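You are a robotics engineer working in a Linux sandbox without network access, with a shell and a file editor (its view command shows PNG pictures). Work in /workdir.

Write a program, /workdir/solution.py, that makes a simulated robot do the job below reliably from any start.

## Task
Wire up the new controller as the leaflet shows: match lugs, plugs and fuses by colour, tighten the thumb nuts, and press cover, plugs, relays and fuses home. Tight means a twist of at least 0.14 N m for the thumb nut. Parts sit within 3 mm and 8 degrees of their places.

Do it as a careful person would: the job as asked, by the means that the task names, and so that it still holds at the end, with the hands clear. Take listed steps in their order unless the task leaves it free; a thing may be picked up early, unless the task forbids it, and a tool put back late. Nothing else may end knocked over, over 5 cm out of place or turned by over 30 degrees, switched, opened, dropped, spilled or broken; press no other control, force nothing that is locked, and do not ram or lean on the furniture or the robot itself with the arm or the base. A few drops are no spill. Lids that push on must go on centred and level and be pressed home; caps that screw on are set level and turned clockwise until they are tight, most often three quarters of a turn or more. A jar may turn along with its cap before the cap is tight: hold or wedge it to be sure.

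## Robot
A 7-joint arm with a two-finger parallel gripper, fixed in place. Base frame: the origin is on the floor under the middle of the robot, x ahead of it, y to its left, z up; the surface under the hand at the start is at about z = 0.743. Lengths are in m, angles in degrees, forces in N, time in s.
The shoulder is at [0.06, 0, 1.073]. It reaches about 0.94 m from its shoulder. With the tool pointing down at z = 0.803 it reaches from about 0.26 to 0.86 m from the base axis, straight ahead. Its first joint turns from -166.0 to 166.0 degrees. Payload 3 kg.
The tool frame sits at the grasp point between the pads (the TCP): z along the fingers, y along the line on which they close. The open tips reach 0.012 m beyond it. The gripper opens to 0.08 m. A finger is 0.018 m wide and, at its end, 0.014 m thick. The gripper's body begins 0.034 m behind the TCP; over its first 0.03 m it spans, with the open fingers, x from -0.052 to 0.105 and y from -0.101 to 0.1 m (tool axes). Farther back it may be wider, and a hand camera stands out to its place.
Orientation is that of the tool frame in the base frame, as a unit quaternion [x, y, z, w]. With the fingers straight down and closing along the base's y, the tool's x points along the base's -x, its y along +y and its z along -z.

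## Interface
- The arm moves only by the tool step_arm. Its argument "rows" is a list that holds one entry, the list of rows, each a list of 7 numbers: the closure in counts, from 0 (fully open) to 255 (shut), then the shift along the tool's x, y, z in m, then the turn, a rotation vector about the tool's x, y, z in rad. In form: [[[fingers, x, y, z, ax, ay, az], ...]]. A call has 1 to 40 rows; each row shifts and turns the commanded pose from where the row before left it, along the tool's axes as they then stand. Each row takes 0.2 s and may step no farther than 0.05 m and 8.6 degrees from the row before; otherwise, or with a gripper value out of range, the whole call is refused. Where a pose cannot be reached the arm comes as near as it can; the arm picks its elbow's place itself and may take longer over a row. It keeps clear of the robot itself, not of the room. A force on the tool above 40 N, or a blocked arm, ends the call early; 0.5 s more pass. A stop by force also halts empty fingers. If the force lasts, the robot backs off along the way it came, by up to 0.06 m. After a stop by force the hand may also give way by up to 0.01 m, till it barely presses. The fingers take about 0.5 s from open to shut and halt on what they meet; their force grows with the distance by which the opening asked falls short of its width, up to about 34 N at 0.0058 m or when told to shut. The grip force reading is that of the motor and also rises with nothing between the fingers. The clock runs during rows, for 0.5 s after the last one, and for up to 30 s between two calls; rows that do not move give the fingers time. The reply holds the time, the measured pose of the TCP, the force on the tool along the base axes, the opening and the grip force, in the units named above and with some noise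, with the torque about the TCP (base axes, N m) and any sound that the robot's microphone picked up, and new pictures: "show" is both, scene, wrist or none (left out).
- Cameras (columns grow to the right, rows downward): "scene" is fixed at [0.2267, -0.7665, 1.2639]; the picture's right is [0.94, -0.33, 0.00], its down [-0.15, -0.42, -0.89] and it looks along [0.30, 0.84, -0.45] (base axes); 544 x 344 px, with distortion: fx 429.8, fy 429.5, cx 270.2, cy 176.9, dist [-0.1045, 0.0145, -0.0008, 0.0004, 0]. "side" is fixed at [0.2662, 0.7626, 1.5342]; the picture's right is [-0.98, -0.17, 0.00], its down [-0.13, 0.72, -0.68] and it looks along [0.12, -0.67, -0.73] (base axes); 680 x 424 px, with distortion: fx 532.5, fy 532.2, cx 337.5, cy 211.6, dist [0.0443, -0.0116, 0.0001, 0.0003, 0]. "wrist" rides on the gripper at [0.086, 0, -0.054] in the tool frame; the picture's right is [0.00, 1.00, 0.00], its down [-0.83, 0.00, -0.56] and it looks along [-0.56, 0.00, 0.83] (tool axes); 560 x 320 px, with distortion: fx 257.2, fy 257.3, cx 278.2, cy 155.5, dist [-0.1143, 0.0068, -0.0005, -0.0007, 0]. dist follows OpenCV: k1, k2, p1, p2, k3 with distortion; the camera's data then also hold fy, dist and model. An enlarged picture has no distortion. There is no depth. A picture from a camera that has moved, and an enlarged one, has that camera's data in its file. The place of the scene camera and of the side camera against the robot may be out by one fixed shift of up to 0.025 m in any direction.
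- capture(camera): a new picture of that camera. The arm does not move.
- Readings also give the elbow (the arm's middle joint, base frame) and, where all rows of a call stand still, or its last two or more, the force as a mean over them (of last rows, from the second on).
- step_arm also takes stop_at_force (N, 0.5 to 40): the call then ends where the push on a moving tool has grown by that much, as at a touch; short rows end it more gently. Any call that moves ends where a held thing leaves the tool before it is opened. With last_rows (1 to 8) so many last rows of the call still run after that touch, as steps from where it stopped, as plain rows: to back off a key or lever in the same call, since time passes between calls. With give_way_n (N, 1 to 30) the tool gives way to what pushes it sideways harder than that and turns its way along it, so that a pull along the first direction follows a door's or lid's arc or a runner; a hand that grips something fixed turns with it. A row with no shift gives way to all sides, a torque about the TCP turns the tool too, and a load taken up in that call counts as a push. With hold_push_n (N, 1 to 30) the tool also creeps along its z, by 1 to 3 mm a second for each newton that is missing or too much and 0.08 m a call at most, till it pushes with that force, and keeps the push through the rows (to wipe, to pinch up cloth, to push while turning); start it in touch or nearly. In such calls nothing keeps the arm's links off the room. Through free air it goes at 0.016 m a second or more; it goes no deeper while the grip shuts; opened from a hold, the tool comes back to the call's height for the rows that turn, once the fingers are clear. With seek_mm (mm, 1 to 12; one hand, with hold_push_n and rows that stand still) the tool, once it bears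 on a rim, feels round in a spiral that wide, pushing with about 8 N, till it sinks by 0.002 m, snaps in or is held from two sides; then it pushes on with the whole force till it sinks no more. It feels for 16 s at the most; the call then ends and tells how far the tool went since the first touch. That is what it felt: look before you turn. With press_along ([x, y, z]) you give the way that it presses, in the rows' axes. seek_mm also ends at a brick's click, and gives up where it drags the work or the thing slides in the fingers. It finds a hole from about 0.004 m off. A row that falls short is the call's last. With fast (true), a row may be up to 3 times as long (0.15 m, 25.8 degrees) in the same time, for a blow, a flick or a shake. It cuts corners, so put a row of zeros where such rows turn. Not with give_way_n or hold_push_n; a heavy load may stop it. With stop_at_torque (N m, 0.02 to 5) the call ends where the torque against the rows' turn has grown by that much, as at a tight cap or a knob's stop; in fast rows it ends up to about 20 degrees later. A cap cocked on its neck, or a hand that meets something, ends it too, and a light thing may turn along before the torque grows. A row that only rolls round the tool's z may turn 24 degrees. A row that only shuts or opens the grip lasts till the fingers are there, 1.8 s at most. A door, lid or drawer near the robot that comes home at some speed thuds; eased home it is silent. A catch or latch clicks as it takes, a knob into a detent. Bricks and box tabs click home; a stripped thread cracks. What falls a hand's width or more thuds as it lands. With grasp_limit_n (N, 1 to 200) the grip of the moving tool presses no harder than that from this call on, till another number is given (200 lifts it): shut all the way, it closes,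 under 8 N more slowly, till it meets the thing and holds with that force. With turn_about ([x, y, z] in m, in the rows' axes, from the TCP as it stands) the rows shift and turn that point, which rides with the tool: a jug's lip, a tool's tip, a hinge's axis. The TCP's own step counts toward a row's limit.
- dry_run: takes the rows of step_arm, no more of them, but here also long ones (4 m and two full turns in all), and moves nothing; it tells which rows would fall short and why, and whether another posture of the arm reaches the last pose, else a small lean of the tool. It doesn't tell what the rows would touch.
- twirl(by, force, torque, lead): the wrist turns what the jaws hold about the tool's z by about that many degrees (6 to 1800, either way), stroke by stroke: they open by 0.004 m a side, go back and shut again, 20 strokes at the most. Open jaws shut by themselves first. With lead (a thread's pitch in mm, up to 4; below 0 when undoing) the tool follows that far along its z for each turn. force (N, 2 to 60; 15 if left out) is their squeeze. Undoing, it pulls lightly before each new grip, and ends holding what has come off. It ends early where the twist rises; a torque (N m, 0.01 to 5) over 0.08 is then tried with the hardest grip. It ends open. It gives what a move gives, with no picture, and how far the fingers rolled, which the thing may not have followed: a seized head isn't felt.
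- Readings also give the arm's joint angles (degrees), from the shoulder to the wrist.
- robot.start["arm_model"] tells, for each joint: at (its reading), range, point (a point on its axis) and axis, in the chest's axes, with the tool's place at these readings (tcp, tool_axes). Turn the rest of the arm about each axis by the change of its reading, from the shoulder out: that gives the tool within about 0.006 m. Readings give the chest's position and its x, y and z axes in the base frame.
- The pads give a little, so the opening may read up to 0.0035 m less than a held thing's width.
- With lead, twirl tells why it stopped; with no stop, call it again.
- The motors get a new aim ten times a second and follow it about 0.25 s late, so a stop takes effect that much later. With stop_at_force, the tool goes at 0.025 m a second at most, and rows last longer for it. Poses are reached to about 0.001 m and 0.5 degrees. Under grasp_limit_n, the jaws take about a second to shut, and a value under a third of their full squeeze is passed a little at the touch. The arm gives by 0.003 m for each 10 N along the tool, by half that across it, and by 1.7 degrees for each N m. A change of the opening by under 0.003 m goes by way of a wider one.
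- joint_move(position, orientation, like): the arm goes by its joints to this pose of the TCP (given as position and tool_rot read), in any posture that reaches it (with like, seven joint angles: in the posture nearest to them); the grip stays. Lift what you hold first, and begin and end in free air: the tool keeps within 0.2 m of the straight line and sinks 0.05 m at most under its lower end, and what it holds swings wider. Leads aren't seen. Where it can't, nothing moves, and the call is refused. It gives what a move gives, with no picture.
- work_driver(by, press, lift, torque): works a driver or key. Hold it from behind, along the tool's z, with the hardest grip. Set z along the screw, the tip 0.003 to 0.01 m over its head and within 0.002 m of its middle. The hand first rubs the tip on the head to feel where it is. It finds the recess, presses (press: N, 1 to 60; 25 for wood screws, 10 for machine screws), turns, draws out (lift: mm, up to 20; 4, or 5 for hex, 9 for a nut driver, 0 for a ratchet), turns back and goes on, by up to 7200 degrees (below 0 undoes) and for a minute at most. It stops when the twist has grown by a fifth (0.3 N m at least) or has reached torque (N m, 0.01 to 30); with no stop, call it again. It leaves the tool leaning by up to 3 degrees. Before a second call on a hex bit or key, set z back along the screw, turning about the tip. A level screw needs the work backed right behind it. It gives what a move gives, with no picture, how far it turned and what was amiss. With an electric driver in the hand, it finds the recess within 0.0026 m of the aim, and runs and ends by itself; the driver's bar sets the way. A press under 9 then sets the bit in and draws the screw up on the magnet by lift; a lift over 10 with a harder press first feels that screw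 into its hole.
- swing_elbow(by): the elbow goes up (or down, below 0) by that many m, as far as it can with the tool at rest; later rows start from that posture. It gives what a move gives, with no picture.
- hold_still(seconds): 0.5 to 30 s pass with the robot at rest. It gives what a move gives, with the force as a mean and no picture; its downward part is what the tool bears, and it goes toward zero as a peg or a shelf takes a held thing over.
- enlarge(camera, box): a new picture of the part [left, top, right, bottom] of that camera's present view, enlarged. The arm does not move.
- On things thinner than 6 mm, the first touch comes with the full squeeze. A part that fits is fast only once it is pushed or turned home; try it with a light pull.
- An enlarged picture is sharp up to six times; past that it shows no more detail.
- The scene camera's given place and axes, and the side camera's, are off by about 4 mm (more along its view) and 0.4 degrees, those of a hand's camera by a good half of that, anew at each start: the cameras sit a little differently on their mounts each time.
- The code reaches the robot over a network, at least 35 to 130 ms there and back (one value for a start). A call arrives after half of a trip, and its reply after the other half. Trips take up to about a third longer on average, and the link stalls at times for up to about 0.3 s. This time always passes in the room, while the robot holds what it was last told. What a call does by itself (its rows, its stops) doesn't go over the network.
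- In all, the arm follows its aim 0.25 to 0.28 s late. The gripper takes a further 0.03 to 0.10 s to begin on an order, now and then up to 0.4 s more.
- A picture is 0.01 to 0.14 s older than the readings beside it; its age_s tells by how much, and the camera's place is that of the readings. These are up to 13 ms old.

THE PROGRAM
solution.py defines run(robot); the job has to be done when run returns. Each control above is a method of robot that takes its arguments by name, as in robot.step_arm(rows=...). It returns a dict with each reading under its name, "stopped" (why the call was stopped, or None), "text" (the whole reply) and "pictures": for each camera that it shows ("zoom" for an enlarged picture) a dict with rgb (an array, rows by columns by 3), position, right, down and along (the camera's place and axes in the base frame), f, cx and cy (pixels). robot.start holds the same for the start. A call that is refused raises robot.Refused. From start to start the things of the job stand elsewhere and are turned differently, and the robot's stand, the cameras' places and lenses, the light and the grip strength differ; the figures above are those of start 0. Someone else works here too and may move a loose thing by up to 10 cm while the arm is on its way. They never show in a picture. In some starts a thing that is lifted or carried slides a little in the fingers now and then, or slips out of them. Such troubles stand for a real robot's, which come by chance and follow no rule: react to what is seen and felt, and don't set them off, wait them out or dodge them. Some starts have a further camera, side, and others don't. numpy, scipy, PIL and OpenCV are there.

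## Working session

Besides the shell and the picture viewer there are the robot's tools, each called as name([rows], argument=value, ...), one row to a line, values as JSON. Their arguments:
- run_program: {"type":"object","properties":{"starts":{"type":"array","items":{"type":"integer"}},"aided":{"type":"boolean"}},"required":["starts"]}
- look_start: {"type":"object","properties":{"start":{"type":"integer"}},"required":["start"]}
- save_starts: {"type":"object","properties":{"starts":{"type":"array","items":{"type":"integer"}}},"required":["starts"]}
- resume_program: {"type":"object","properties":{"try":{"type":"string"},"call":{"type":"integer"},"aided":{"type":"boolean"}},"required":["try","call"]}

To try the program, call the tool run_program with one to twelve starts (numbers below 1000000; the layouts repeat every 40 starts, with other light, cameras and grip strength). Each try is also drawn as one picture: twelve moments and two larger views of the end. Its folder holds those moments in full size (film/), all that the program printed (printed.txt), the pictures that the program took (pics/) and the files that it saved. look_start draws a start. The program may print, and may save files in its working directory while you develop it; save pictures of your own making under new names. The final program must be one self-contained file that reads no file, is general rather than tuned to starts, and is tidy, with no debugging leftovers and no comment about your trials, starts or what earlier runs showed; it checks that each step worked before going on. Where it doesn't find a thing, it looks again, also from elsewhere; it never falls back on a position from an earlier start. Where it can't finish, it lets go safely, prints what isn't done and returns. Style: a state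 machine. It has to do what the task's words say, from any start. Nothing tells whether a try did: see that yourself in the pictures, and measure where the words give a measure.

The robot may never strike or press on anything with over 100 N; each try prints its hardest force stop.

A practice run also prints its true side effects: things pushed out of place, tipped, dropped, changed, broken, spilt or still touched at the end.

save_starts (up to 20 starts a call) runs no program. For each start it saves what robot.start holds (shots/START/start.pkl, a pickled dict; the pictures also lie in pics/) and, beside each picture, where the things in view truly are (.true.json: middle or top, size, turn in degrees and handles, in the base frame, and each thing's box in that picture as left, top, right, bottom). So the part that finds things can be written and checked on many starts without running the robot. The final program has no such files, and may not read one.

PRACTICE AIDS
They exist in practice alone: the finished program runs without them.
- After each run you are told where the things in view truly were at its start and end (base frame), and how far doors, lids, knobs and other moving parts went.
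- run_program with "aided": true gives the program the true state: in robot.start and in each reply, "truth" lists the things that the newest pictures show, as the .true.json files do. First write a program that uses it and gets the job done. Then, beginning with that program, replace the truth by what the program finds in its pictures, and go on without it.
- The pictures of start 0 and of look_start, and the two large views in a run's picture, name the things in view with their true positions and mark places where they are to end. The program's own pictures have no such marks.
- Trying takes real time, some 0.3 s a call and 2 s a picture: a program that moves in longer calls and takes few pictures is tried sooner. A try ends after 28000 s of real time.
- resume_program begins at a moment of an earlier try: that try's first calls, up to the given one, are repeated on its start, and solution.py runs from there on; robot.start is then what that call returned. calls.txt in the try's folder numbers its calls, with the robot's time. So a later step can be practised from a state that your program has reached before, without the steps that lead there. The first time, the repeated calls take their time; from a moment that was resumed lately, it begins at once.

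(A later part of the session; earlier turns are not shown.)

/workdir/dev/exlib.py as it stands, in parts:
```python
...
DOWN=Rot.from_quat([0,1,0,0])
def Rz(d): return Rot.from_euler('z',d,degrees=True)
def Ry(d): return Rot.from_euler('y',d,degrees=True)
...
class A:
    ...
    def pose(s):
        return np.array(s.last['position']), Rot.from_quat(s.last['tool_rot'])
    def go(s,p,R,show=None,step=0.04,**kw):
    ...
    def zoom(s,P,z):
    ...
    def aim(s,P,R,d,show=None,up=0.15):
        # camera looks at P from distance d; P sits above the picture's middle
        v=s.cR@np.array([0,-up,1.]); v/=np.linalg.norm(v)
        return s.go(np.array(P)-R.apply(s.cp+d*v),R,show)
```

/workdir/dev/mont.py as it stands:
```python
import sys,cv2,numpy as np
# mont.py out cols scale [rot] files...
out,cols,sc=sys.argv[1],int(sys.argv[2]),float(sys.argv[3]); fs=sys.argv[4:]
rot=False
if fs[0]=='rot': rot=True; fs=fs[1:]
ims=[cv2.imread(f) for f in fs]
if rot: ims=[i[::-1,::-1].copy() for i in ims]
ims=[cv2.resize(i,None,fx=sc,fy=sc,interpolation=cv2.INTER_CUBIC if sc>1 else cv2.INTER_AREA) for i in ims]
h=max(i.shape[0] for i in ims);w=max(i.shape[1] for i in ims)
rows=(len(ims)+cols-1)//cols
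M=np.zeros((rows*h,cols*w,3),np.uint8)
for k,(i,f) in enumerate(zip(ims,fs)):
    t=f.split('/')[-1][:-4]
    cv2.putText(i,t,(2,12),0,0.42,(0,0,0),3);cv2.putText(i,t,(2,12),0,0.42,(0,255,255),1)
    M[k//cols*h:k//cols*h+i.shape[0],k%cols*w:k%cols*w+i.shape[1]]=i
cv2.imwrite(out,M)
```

View /tmp/m.png

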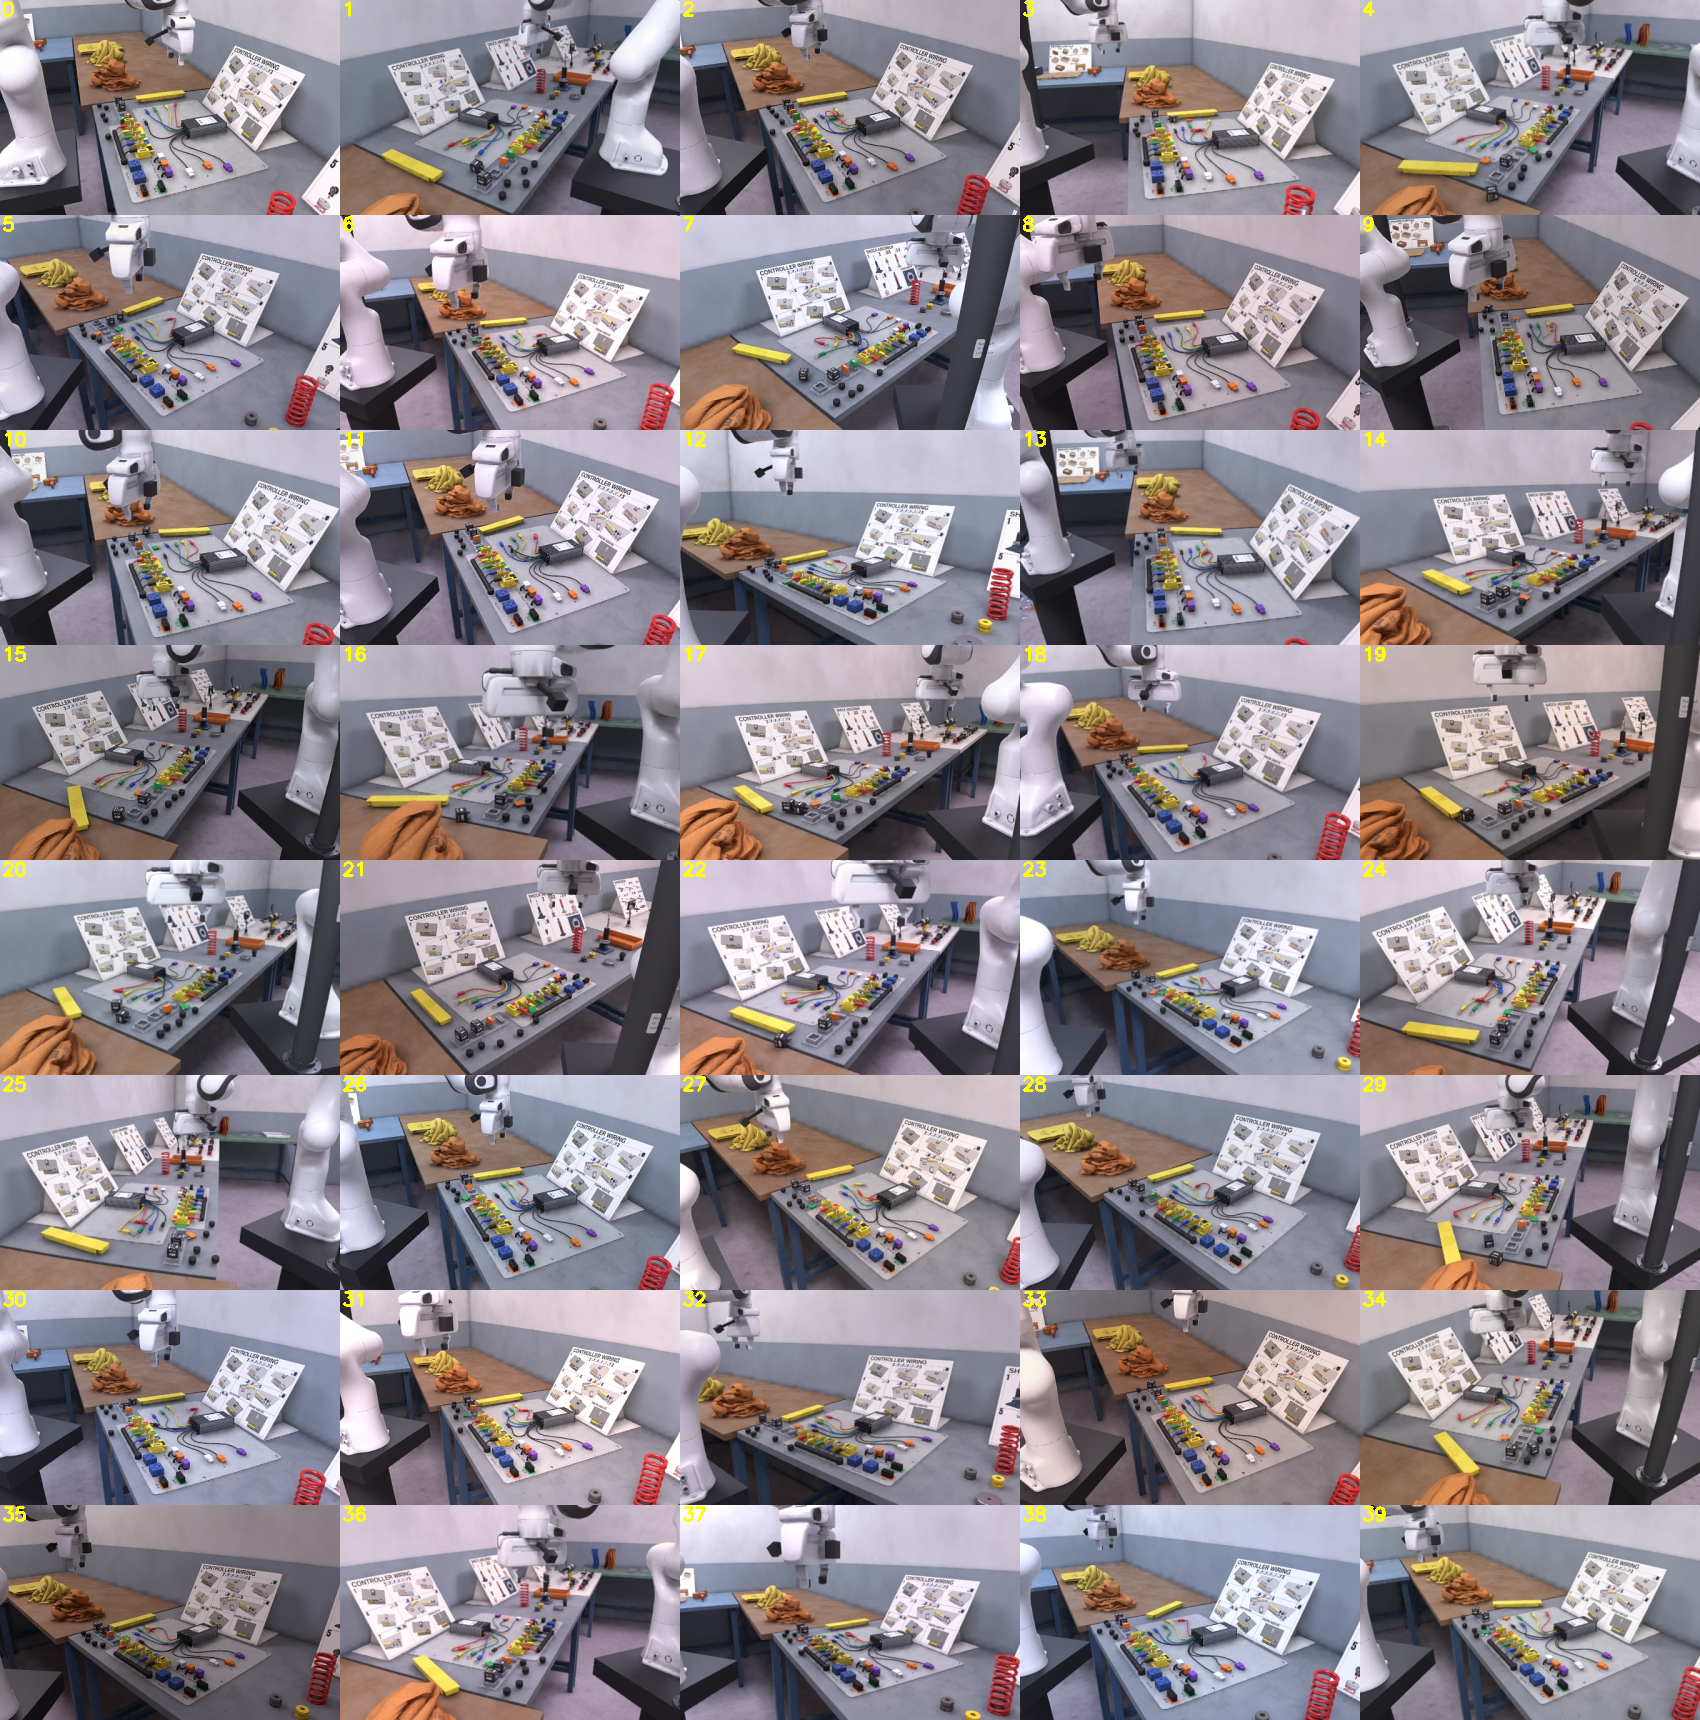

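```bash
cd /workdir; cat dev/exlib.py > solution.py; cat >> solution.py <<'E'
import time
def run(robot):
    a=A(robot)
    t0=time.time()
    a.go([0.40,0.05,0.88],DOWN)
    p0,R0=a.pose()
    def st(rows,**kw):
        t=time.time()
        a.last=robot.step_arm(rows=[rows],**kw); p,R=a.pose()
        print(rows[0],len(rows),np.round(DOWN.inv().apply(p-p0)*1e3,2),np.round(np.degrees((DOWN.inv()*R).as_rotvec()),2),a.last['wrist_force'],a.last['torque'],a.last['width'],a.last['finger_force'],a.last['clock'],round(time.time()-t,2))
    Z=[0,0,0,0,0,0,0]
    st([Z]);st([Z]);st([Z]*5)
    for i in range(5): st([[0,0.0003,0,0,0,0,0]])
    for i in range(5): st([[0,-0.0003,0,0,0,0,0]])
    for i in range(4): st([[0,0,0.0003,0,0,0,0]])
    for i in range(4): st([[0,0,-0.0003,0,0,0,0]])
    for i in range(3): st([[0,0,0,0.01,0,0,0]])
    for i in range(3): st([[0,0,0,-0.01,0,0,0]])
    for g in (64,128,192,230,255): st([[g,0,0,0,0,0,0]])
    robot.enlarge(camera='wrist',box=[208,230,348,310])
    st([[160,0,0,0,0,0,0]])
    robot.enlarge(camera='wrist',box=[138,160,418,320])
    st([Z]);
    print(time.time()-t0)
    t=time.time(); x=np.random.rand(600,600); y=[cv2.GaussianBlur(x,(0,0),3) for i in range(50)]; print('cpu',time.time()-t)
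    for yaw,tilt in ((0,5),(80,10),(-80,10),(0,70),(0,40)):
        R=Rz(yaw)*Ry(tilt)*DOWN
        a.go([0.45,0.05,0.98],R)
        for P in ([0.37,0.14,0.76],[0.37,-0.04,0.76],[0.42,-0.125,0.755],[0.35,-0.13,0.76],[0.365,-0.205,0.755]):
            a.aim(P,R,0.24)
            t=time.time()
            a.zoom(P,3.5)
            print('pic',time.time()-t)
    print(time.time()-t0)
E
```

```text
(no output)
```

run_program(starts=[0])

```text
start 0: the program ran to its end; ended at 81 s after 92 calls; force stops 0; side effects: none; picture: runs/006_start0/film.png
truly, at the start (base frame, m): red power lug middle [0.617, 0.283, 0.749], turned -115.0 degrees; yellow power lug middle [0.568, 0.274, 0.748], turned -90.0 degrees; green power lug middle [0.51, 0.258, 0.748], turned -90.0 degrees; blue power lug middle [0.471, 0.248, 0.748], turned -87.0 degrees; black power lug middle [0.441, 0.16, 0.748], turned -89.0 degrees; thumb nut middle [0.281, 0.379, 0.75], turned -93.0 degrees; thumb nut middle [0.308, 0.342, 0.75], turned -90.0 degrees; thumb nut middle [0.285, 0.272, 0.75], turned -87.0 degrees; thumb nut middle [0.29, 0.229, 0.75], turned -19.0 degrees; thumb nut middle [0.282, 0.092, 0.75], turned 156.0 degrees; terminal cover middle [0.577, 0.38, 0.752], turned -1.0 degrees; white throttle plug middle [0.485, -0.187, 0.749], turned -2.0 degrees; orange hall plug middle [0.55, -0.175, 0.749], turned 5.0 degrees; purple brake plug middle [0.606, -0.206, 0.749], turned 0.0 degrees; power relay middle [0.37, 0.37, 0.765], turned -90.0 degrees; power relay middle [0.373, 0.305, 0.765], turned 178.0 degrees
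truly, at the end (base frame, m): red power lug middle [0.617, 0.283, 0.749], turned -115.0 degrees; yellow power lug middle [0.568, 0.274, 0.748], turned -90.0 degrees; green power lug middle [0.51, 0.258, 0.748], turned -90.0 degrees; blue power lug middle [0.471, 0.248, 0.748], turned -87.0 degrees; black power lug middle [0.441, 0.16, 0.748], turned -89.0 degrees; thumb nut middle [0.281, 0.379, 0.75], turned -93.0 degrees; thumb nut middle [0.308, 0.342, 0.75], turned -90.0 degrees; thumb nut middle [0.285, 0.272, 0.75], turned -87.0 degrees; thumb nut middle [0.29, 0.229, 0.75], turned -19.0 degrees; thumb nut middle [0.282, 0.092, 0.75], turned 156.0 degrees; terminal cover middle [0.577, 0.38, 0.752], turned -1.0 degrees; white throttle plug middle [0.485, -0.187, 0.749], turned -2.0 degrees; orange hall plug middle [0.55, -0.175, 0.749], turned 5.0 degrees; purple brake plug middle [0.606, -0.206, 0.749], turned 0.0 degrees; power relay middle [0.37, 0.37, 0.765], turned -90.0 degrees; power relay middle [0.373, 0.305, 0.765], turned 178.0 degrees
-0.07  0.25 -0.1 ] None
[198, 71, 358, 162] 3.41 times; it has an f, cx and cy of its own 878.3 280.1 295.5 (318, 560, 3) []
pic 0.917015790939331
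err mm [ 0.9 -0.6 -0.1] [ 0.17  0.19 -0.08] None
[198, 71, 358, 163] 3.38 times; it has an f, cx and cy of its own 869.4 280.1 292.5 (318, 560, 3) []
pic 0.9156208038330078
err mm [-0.4  1.3 -1. ] [ 0.06 -0.46 -0.02] None
[199, 72, 359, 163] 3.41 times; it has an f, cx and cy of its own 878.3 276.9 292.1 (318, 560, 3) []
pic 0.8826723098754883
err mm [-0.6 -0.3  1.7] [-0.26  0.24  0.21] None
[198, 71, 358, 163] 3.38 times; it has an f, cx and cy of its own 869.4 280.1 292.5 (318, 560, 3) []
pic 1.0916035175323486
err mm [ 0.6  0.4 -1.6] [ 0.32  0.21 -0.06] None
err mm [ 0.7 -0.6 -0.6] [-0.17  0.05  0.44] None
[198, 70, 358, 162] 3.37 times; it has an f, cx and cy of its own 867.8 280.5 295.7 (318, 560, 3) []
pic 0.9804539680480957
err mm [-0.9  0.6 -0.6] [-0.06 -0.2  -0.32] None
[197, 71, 357, 162] 3.41 times; it has an f, cx and cy of its own 878.3 284.0 295.5 (318, 560, 3) []
pic 1.2912800312042236
err mm [ 0.4 -1.5  1.5] [-0.07 -0.2   0.09] None
[200, 72, 360, 163] 3.41 times; it has an f, cx and cy of its own 878.3 273.0 292.1 (318, 560, 3) []
pic 0.8734664916992188
err mm [ 1.3 -0.5 -0.6] [0.   0.37 0.  ] None
[199, 71, 359, 162] 3.41 times; it has an f, cx and cy of its own 878.3 276.9 295.5 (318, 560, 3) []
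pic 0.8480455875396729
err mm [ 0.1  0.7 -0.7] [ 0.12 -0.2   0.23] None
[198, 70, 358, 162] 3.37 times; it has an f, cx and cy of its own 867.8 280.5 295.7 (318, 560, 3) []
pic 1.1663155555725098
err mm [-1.1  0.4  1.8] [0.   0.24 0.  ] None
err mm [ 1.4 -0.2 -0.1] [-0.11 -0.01 -0.04] None
[198, 70, 358, 161] 3.41 times; it has an f, cx and cy of its own 876.8 280.5 298.8 (318, 560, 3) []
pic 0.8614053726196289
err mm [ 0.4  0.  -0.2] [-0.43 -0.12 -0.16] None
[197, 70, 357, 162] 3.38 times; it has an f, cx and cy of its own 869.4 284.0 295.7 (318, 560, 3) []
pic 1.1693487167358398
err mm [0.5 0.  0.7] [-0.04  0.13  0.11] None
[198, 71, 358, 163] 3.38 times; it has an f, cx and cy of its own 869.4 280.1 292.5 (318, 560, 3) []
pic 0.7876572608947754
err mm [-1.4 -0.3 -1.7] [ 0.25 -0.12 -0.03] None
[199, 72, 359, 163] 3.41 times; it has an f, cx and cy of its own 878.3 276.9 292.1 (318, 560, 3) []
pic 0.8700060844421387
err mm [0.1 0.3 2.5] [-0.04 -0.12  0.11] None
[198, 71, 358, 163] 3.38 times; it has an f, cx and cy of its own 869.4 280.1 292.5 (318, 560, 3) []
pic 0.7198569774627686
90.04269695281982
```

```bash
cd /workdir; d=$(ls -d runs/* | tail -1); echo $d; head -44 $d/printed.txt; ls $d/pics | grep png | tr '\n' ' '
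```

```text
runs/006_start0
err mm [-0.2 -0.8 -0.1] [ 0.   -0.11  0.  ] None
[0, 0, 0, 0, 0, 0, 0] 1 [-0.1  0.4  0.1] [ 0.    0.   -0.11] [0.6, 0.4, -0.3] [-0.01, 0.02, 0.0] 0.08 0.0 2.7 0.53
[0, 0, 0, 0, 0, 0, 0] 1 [-0.1  0.4  0.1] [ 0.    0.   -0.11] [0.4, 0.6, -0.8] [0.0, 0.01, -0.01] 0.08 0.0 3.6 0.71
[0, 0, 0, 0, 0, 0, 0] 5 [-0.1  0.4  0.1] [ 0.    0.   -0.11] [1.1, 0.2, 0.0] [-0.04, 0.01, 0.02] 0.08 0.1 5.2 1.0
[0, 0.0003, 0, 0, 0, 0, 0] 1 [-0.1  0.4  0.1] [ 0.    0.   -0.11] [0.1, -0.1, 0.4] [-0.02, -0.02, -0.03] 0.08 0.1 6.0 1.24
[0, 0.0003, 0, 0, 0, 0, 0] 1 [1.1 0.7 0.2] [0. 0. 0.] [0.4, 0.1, -0.1] [-0.01, -0.06, -0.01] 0.08 0.1 6.7 0.64
[0, 0.0003, 0, 0, 0, 0, 0] 1 [0.9 0.7 0.2] [ 0.    0.   -0.11] [0.1, -0.7, 0.3] [0.02, 0.01, 0.02] 0.08 0.1 7.5 0.54
[0, 0.0003, 0, 0, 0, 0, 0] 1 [1.  0.7 0.2] [ 0.    0.   -0.11] [-0.6, 0.3, 0.1] [0.02, -0.02, 0.03] 0.08 0.1 8.3 0.53
[0, 0.0003, 0, 0, 0, 0, 0] 1 [0.9 0.7 0.2] [ 0.    0.   -0.11] [-0.6, -0.7, -0.6] [0.0, -0.01, -0.01] 0.08 0.0 9.1 0.53
[0, -0.0003, 0, 0, 0, 0, 0] 1 [0.9 0.7 0.2] [ 0.    0.   -0.11] [0.5, -0.2, -0.2] [-0.01, 0.01, 0.03] 0.08 0.1 9.8 0.55
[0, -0.0003, 0, 0, 0, 0, 0] 1 [0.9 0.7 0.2] [ 0.    0.   -0.11] [0.1, -0.3, 0.2] [0.0, 0.0, -0.01] 0.08 0.0 10.6 0.56
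[0, -0.0003, 0, 0, 0, 0, 0] 1 [0.9 0.7 0.2] [ 0.    0.   -0.11] [0.5, -0.5, -0.1] [0.01, -0.02, -0.03] 0.08 0.0 11.4 1.14
[0, -0.0003, 0, 0, 0, 0, 0] 1 [-0.1  0.5  0.1] [0. 0. 0.] [0.3, 0.2, 0.8] [0.02, 0.02, -0.02] 0.08 0.0 12.2 0.48
[0, -0.0003, 0, 0, 0, 0, 0] 1 [0.  0.5 0.1] [ 0.    0.   -0.11] [-0.1, 0.1, -0.1] [-0.02, -0.02, 0.01] 0.08 0.1 12.9 0.57
[0, 0, 0.0003, 0, 0, 0, 0] 1 [-0.6  1.5  0.1] [0. 0. 0.] [-0.3, 0.0, 0.1] [0.03, -0.02, 0.01] 0.08 0.1 13.7 0.5
[0, 0, 0.0003, 0, 0, 0, 0] 1 [-0.5  1.4  0.2] [ 0.    0.   -0.11] [0.0, -0.1, 0.5] [-0.02, 0.02, -0.02] 0.08 0.0 14.5 0.54
[0, 0, 0.0003, 0, 0, 0, 0] 1 [-0.5  1.4  0.2] [ 0.    0.   -0.11] [-0.2, -1.5, -0.5] [0.0, 0.01, -0.06] 0.08 0.0 15.3 0.51
[0, 0, 0.0003, 0, 0, 0, 0] 1 [-0.5  1.4  0.2] [ 0.    0.   -0.11] [0.2, -0.2, 0.3] [0.04, 0.06, 0.0] 0.08 0.1 16.1 0.58
[0, 0, -0.0003, 0, 0, 0, 0] 1 [-0.5  1.4  0.2] [ 0.    0.   -0.11] [0.8, 0.8, -0.2] [-0.02, 0.0, -0.02] 0.08 0.0 16.8 1.1
[0, 0, -0.0003, 0, 0, 0, 0] 1 [-0.5  1.4  0.2] [ 0.    0.   -0.11] [-0.2, 0.8, 0.2] [-0.02, 0.0, 0.0] 0.08 0.0 17.6 0.46
[0, 0, -0.0003, 0, 0, 0, 0] 1 [-0.5  1.4  0.2] [ 0.    0.   -0.11] [0.2, -1.1, -0.5] [-0.02, 0.0, 0.01] 0.08 0.0 18.4 0.51
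[0, 0, -0.0003, 0, 0, 0, 0] 1 [-0.2  0.4  0. ] [ 0.    0.   -0.11] [0.3, -0.1, 0.1] [0.0, 0.02, 0.02] 0.08 0.1 19.2 0.46
[0, 0, 0, 0.01, 0, 0, 0] 1 [0.  0.4 9.6] [ 0.    0.   -0.11] [0.2, 0.3, -0.5] [0.0, 0.0, -0.01] 0.08 0.0 19.9 0.48
[0, 0, 0, 0.01, 0, 0, 0] 1 [ 0.3  0.5 20.4] [ 0.    0.   -0.11] [-0.4, 0.3, -0.1] [-0.02, -0.04, 0.03] 0.08 0.1 20.7 0.58
[0, 0, 0, 0.01, 0, 0, 0] 1 [ 0.3  0.3 29.8] [ 0.    0.   -0.11] [0.9, -0.5, -0.6] [0.04, -0.04, 0.02] 0.08 0.1 21.5 0.56
[0, 0, 0, -0.01, 0, 0, 0] 1 [ 0.4  0.5 19.8] [ 0.    0.   -0.11] [0.5, 0.1, -1.4] [0.0, -0.03, 0.05] 0.08 0.0 22.3 1.12
[0, 0, 0, -0.01, 0, 0, 0] 1 [0.2 0.5 9.5] [ 0.   -0.11 -0.11] [0.2, 0.8, -0.7] [0.03, -0.01, -0.04] 0.08 0.0 23.1 0.5
[0, 0, 0, -0.01, 0, 0, 0] 1 [ 0.1  0.3 -0.4] [ 0.    0.   -0.11] [0.2, -0.1, 0.7] [0.02, -0.05, -0.03] 0.08 0.1 23.8 0.56
[64, 0, 0, 0, 0, 0, 0] 1 [ 0.   0.3 -0.5] [ 0.    0.   -0.11] [0.2, 0.5, 0.2] [0.0, 0.0, -0.02] 0.0598 0.0 24.8 0.58
[128, 0, 0, 0, 0, 0, 0] 1 [ 0.   0.3 -0.5] [ 0.    0.   -0.11] [-0.3, 1.1, 0.3] [-0.01, -0.01, 0.02] 0.04 0.2 25.8 0.57
[192, 0, 0, 0, 0, 0, 0] 1 [ 0.   0.3 -0.5] [ 0.    0.   -0.11] [0.1, -0.8, -0.7] [0.02, 0.01, -0.02] 0.0199 0.2 26.9 0.71
[230, 0, 0, 0, 0, 0, 0] 1 [ 0.   0.3 -0.5] [ 0.    0.   -0.11] [0.2, -0.5, 0.0] [-0.01, 0.02, 0.0] 0.0082 0.0 27.9 1.21
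[255, 0, 0, 0, 0, 0, 0] 1 [ 0.   0.3 -0.5] [ 0.    0.   -0.11] [0.1, 0.7, -0.2] [0.02, -0.01, 0.02] 0.0 26.8 28.8 0.64
[160, 0, 0, 0, 0, 0, 0] 1 [ 0.   0.3 -0.5] [ 0.    0.   -0.11] [-0.2, -0.5, 0.6] [0.01, 0.01, -0.02] 0.0299 0.1 29.9 0.72
[0, 0, 0, 0, 0, 0, 0] 1 [ 0.   0.3 -0.5] [ 0.    0.   -0.11] [0.1, -0.6, 0.3] [-0.02, 0.0, 0.0] 0.08 0.1 31.1 0.71
25.66327977180481
cpu 0.326068639755249
err mm [ 0.4  0.7 -0.8] [0.09 0.16 0.46] None
err mm [-1.1 -1.  -1.9] [ 0.02 -0.07 -0.46] None
[199, 73, 359, 164] 3.42 times; it has an f, cx and cy of its own 878.8 276.9 288.6 (318, 560, 3) []
pic 0.8341805934906006
err mm [ 0.6 -0.4  2.1] [-0.34 -0.07 -0.13] None
[197, 70, 357, 161] 3.41 times; it has an f, cx and cy of its own 878.3 284.0 298.8 (318, 560, 3) []
pic 0.8725190162658691
000_scene.png 000_side.png 000_wrist.png 039_zoom.png 041_zoom.png 046_zoom.png 048_zoom.png 050_zoom.png 053_zoom.png 055_zoom.png 059_zoom.png 061_zoom.png 063_zoom.png 065_zoom.png 068_zoom.png 072_zoom.png 074_zoom.png 076_zoom.png 078_zoom.png 081_zoom.png 084_zoom.png 087_zoom.png 089_zoom.png 091_zoom.png 094_zoom.png 097_zoom.png 100_zoom.png 102_zoom.png 104_zoom.png 106_zoom.png 
```

```bash
cd /workdir; P=runs/006_start0/pics; python3 dev/mont.py /tmp/m.png 3 1.0 rot $P/0{39,41,46,48,50,53,55,59,63,68,72,74,81,84,89}_zoom.png
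```

```text
(no output)
```

View /tmp/m.png

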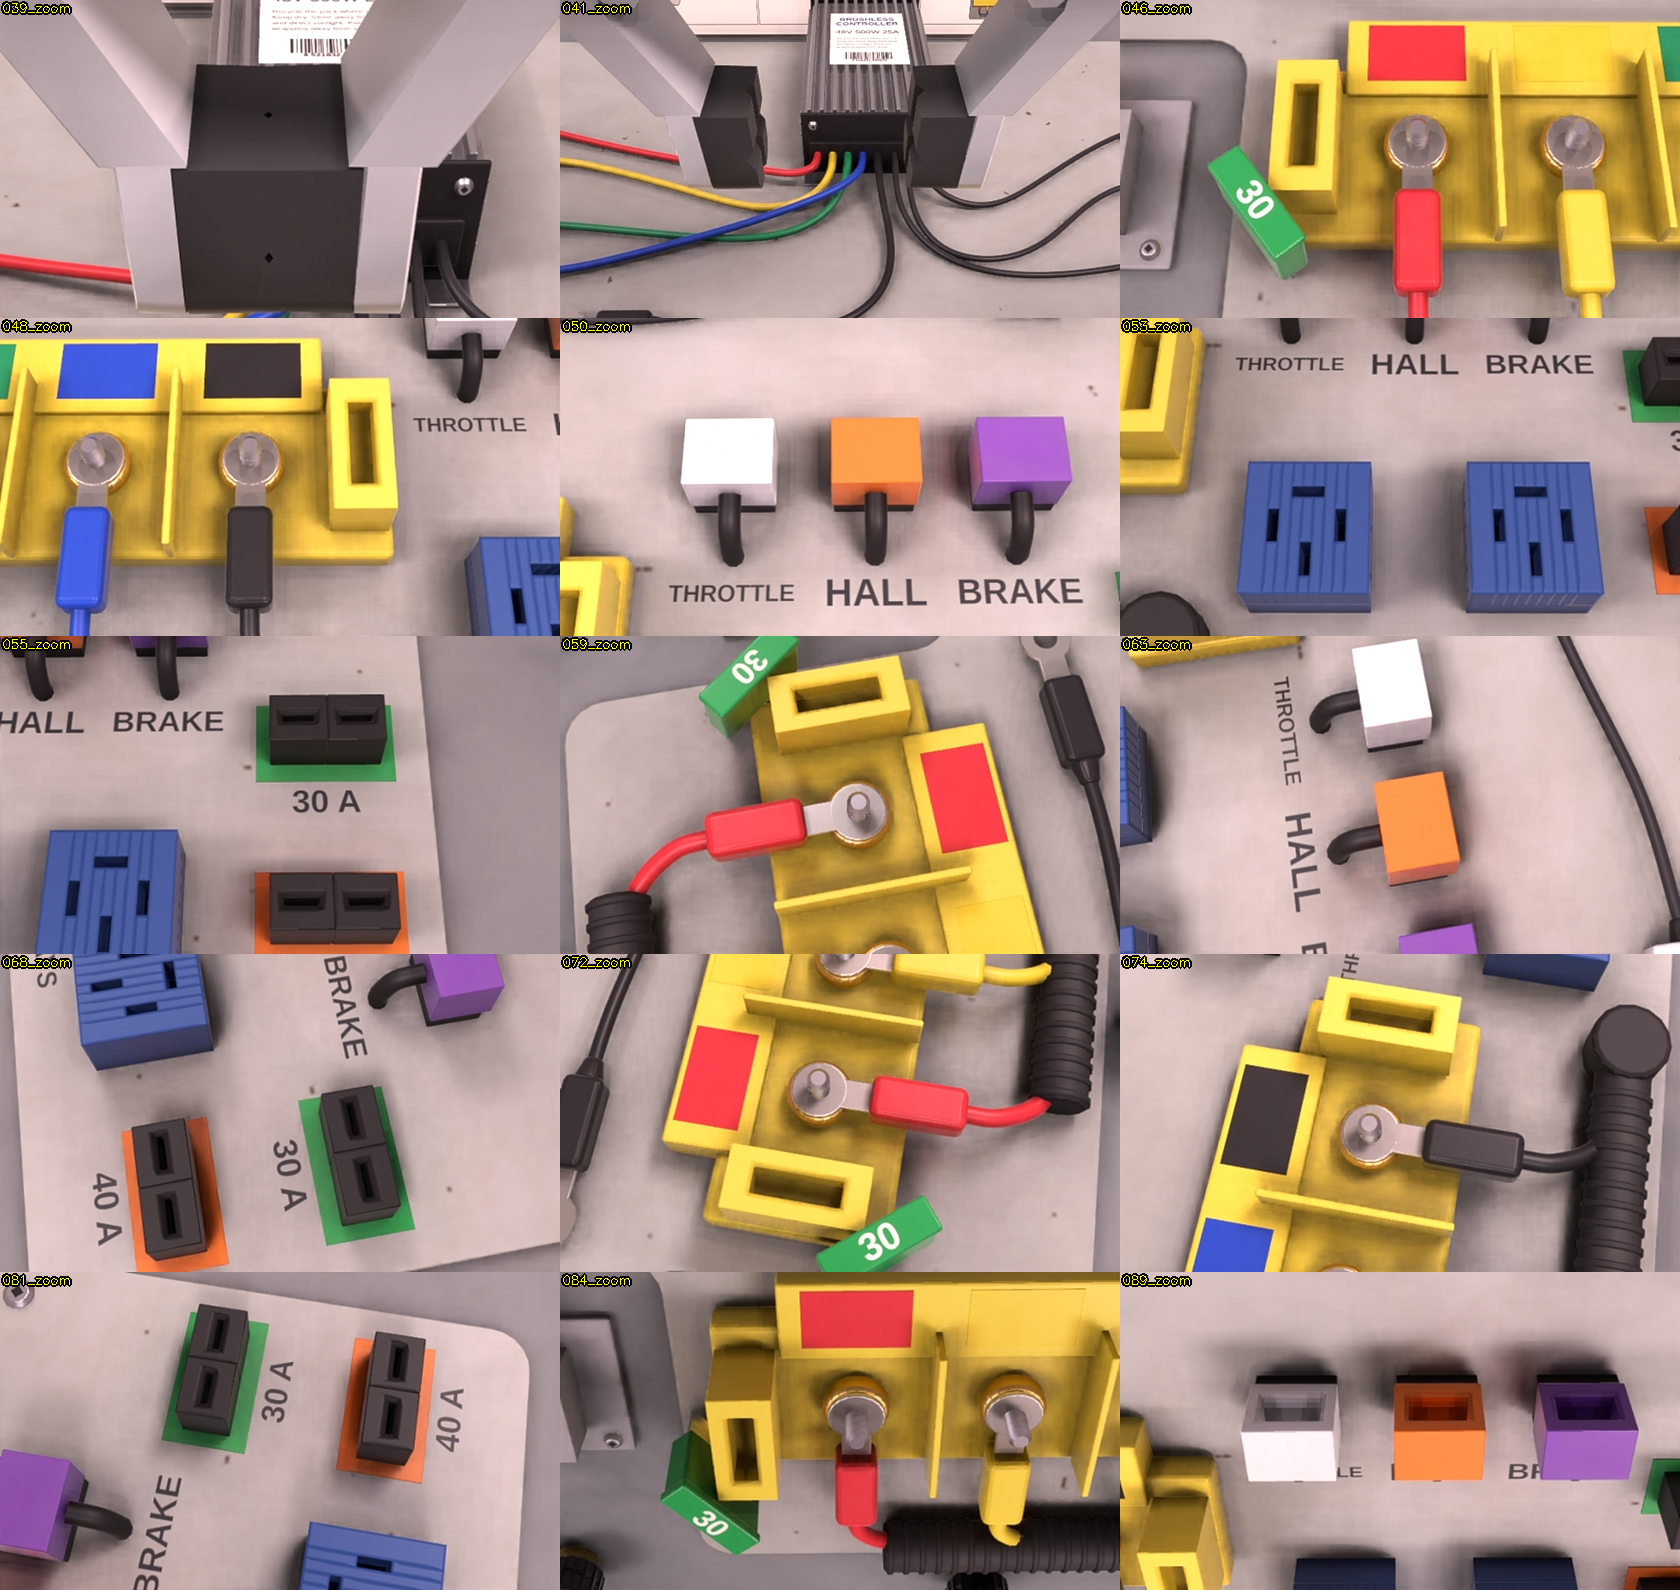

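```bash
cd /workdir; cat > dev/tri.py <<'E'
import json,numpy as np,cv2
class Mont:
    def __init__(s,files,cols,sc=1.0,rot=True,cam=None):
        s.f=files;s.cols=cols;s.sc=sc;s.rot=rot;s.cam=cam
        s.sz=[cv2.imread(f).shape[:2] for f in files]
        s.h=max(int(round(z[0]*sc)) for z in s.sz); s.w=max(int(round(z[1]*sc)) for z in s.sz)
    def ray(s,u,v):
        k=int(v//s.h)*s.cols+int(u//s.w); u=(u%s.w)/s.sc; v=(v%s.h)/s.sc
        if s.rot: u=s.sz[k][1]-1-u; v=s.sz[k][0]-1-v
        if s.cam:
            c=s.cam(s.f[k]); d=c.rays(np.array([[u,v]]))[0]; return c.p,d/np.linalg.norm(d)
        j=json.load(open(s.f[k][:-3]+'json'))
        d=np.array(j['right'])*(u-j['cx'])/j['f']+np.array(j['down'])*(v-j['cy'])/j['f']+np.array(j['along'])
        return np.array(j['position']),d/np.linalg.norm(d)
    def tri(s,name,*px):
        A=np.zeros((3,3));b=np.zeros(3);rs=[s.ray(*p) for p in px]
        for o,d in rs:
            M=np.eye(3)-np.outer(d,d);A+=M;b+=M@o
        X=np.linalg.solve(A,b)
        print(name,np.round(X*1e3,1),'res',np.round([np.linalg.norm(np.cross(X-o,d))*1e3 for o,d in rs],1)); return X
    def on(s,name,z,*px,axis=2):
        out=[]
        for p in px:
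            o,d=s.ray(*p); out.append(np.round((o+d*(z-o[axis])/d[axis])*1e3,1).tolist())
        print(name,out)
E
cat > /tmp/t.py <<'E'
import sys; sys.path.insert(0,'dev')
from tri import *
m=Mont([f'runs/006_start0/pics/0{k}_zoom.png' for k in (39,41,46,48,50,53,55,59,63,68,72,74,81,84,89)],3)
m.tri('red far left',(1369,26),(799,1291),(982,736),(674,1124))
m.tri('red near right',(1466,80),(910,1347),(942,852),(758,1034))
m.tri('black far right',(301,344),(1252,1065))
m.tri('black near left',(205,397),(1277,1175))
m.tri('red stud top',(1415,127),(854,1438),(856,803),(818,1076))
m.tri('black stud top',(249,444),(1369,1124))
m.tri('red ring centre',(1415,145),(855,1411),(857,810),(818,1091))
m.tri('tower L far left',(1278,61),(706,1401),(899,657),(718,1199))
m.tri('tower L near right',(1335,189),(777,1499),(777,727),(873,1167))
m.tri('tower R far right',(390,379),(1329,978))
m.tri('tower R near left',(331,511),(1452,1049))
m.tri('divider far',(1493,49),(941,1333),(968,871),(746,996))
m.tri('divider near',(1501,227),(933,1496),(777,905),(921,1025))
m.tri('ledge far left',(1349,22),(777,1286),(983,725),(663,1137))
m.tri('ledge near left',(1346,95),(781,1358),(903,738))
m.tri('white far left',(686,418),(1242,1429),(1417,639))
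m.tri('white near right',(774,483),(1336,1481),(1362,724))
m.tri('orange far left',(832,418),(1394,1428),(1443,772))
m.tri('purple near right',(1072,482),(1631,1479))
m.tri('purple far left',(976,417),(1543,1428))
m.tri('relay2 far right',(1590,462),(178,831),(1446,1543),(213,1019))
m.tri('green hold far left',(270,696),(372,1086),(176,1422))
m.tri('green hold near right',(387,739),(339,1203),(250,1311))
m.tri('green pad near right',(396,781),(327,1244),(268,1324))
m.tri('green pad near left',(256,782),(299,1101),(247,1453))
m.tri('green pad far right',(392,706),(415,1229))
m.tri('or hold far left',(269,874),(187,1119),(353,1450))
m.tri('or hold near right',(400,928),(143,1237),(425,1339))
m.tri('or pad far left',(255,873),(337,1469))
E
python3 /tmp/t.py
```

```text
red far left [413. 150. 755.] res [0.5 0.4 0.6 0.4]
red near right [395.  121.  755.3] res [0.2 0.4 0.9 0.9]
black far right [411.4 -46.7 757. ] res [0.3 0.3]
black near left [398.2 -18.7 749.7] res [0.6 0.6]
red stud top [374.5 135.2 768.2] res [0.8 0.9 1.5 1.4]
black stud top [374.8 -32.4 769.4] res [0.2 0.2]
red ring centre [374.5 135.5 757.5] res [0.5 0.1 0.7 1.1]
tower L far left [392.6 172.  772.5] res [1.1 0.7 0.7 1.5]
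tower L near right [356.6 156.6 772.6] res [0.7 0.3 0.7 0.6]
tower R far right [393.4 -70.8 770. ] res [0.1 0.1]
tower R near left [356.1 -54.2 772.7] res [1.3 1.3]
divider far [401.2 113.2 759.7] res [1.4 1.7 2.1 1.9]
divider near [349.4 113.7 765.3] res [0.7 0.3 0.6 0.8]
ledge far left [414.5 154.8 754.6] res [0.8 0.3 0.9 0.9]
ledge near left [390.7 155.1 753.8] res [0.5 0.2 0.6]
white far left [431.5 -84.6 765.9] res [0.4 0.3 0.5]
white near right [ 412.8 -107.8  766.7] res [0.9 0.6 0.6]
orange far left [ 431.4 -123.4  765.7] res [0.4 0.6 0.5]
purple near right [ 413.2 -185.4  766.2] res [0.1 0.1]
purple far left [ 431.6 -161.3  766.1] res [0.8 0.8]
relay2 far right [ 356.1 -167.7  744.4] res [17.4  9.5 29.1  4.8]
green hold far left [ 392.9 -202.3  755. ] res [1.1 0.5 0.9]
green hold near right [ 376.6 -233.8  764.2] res [0.9 0.7 0.9]
green pad near right [ 373.3 -239.7  741.1] res [0.3 0.2 0.5]
green pad near left [ 372.9 -199.2  741.4] res [0.4 0.3 0.3]
green pad far right [ 397.3 -240.1  741.3] res [0. 0.]
or hold far left [ 342.4 -202.4  753.7] res [0.2 1.  1. ]
or hold near right [ 327.3 -233.6  763.8] res [1.3 0.9 1.1]
or pad far left [ 346.4 -198.9  741.4] res [0.4 0.4]
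```

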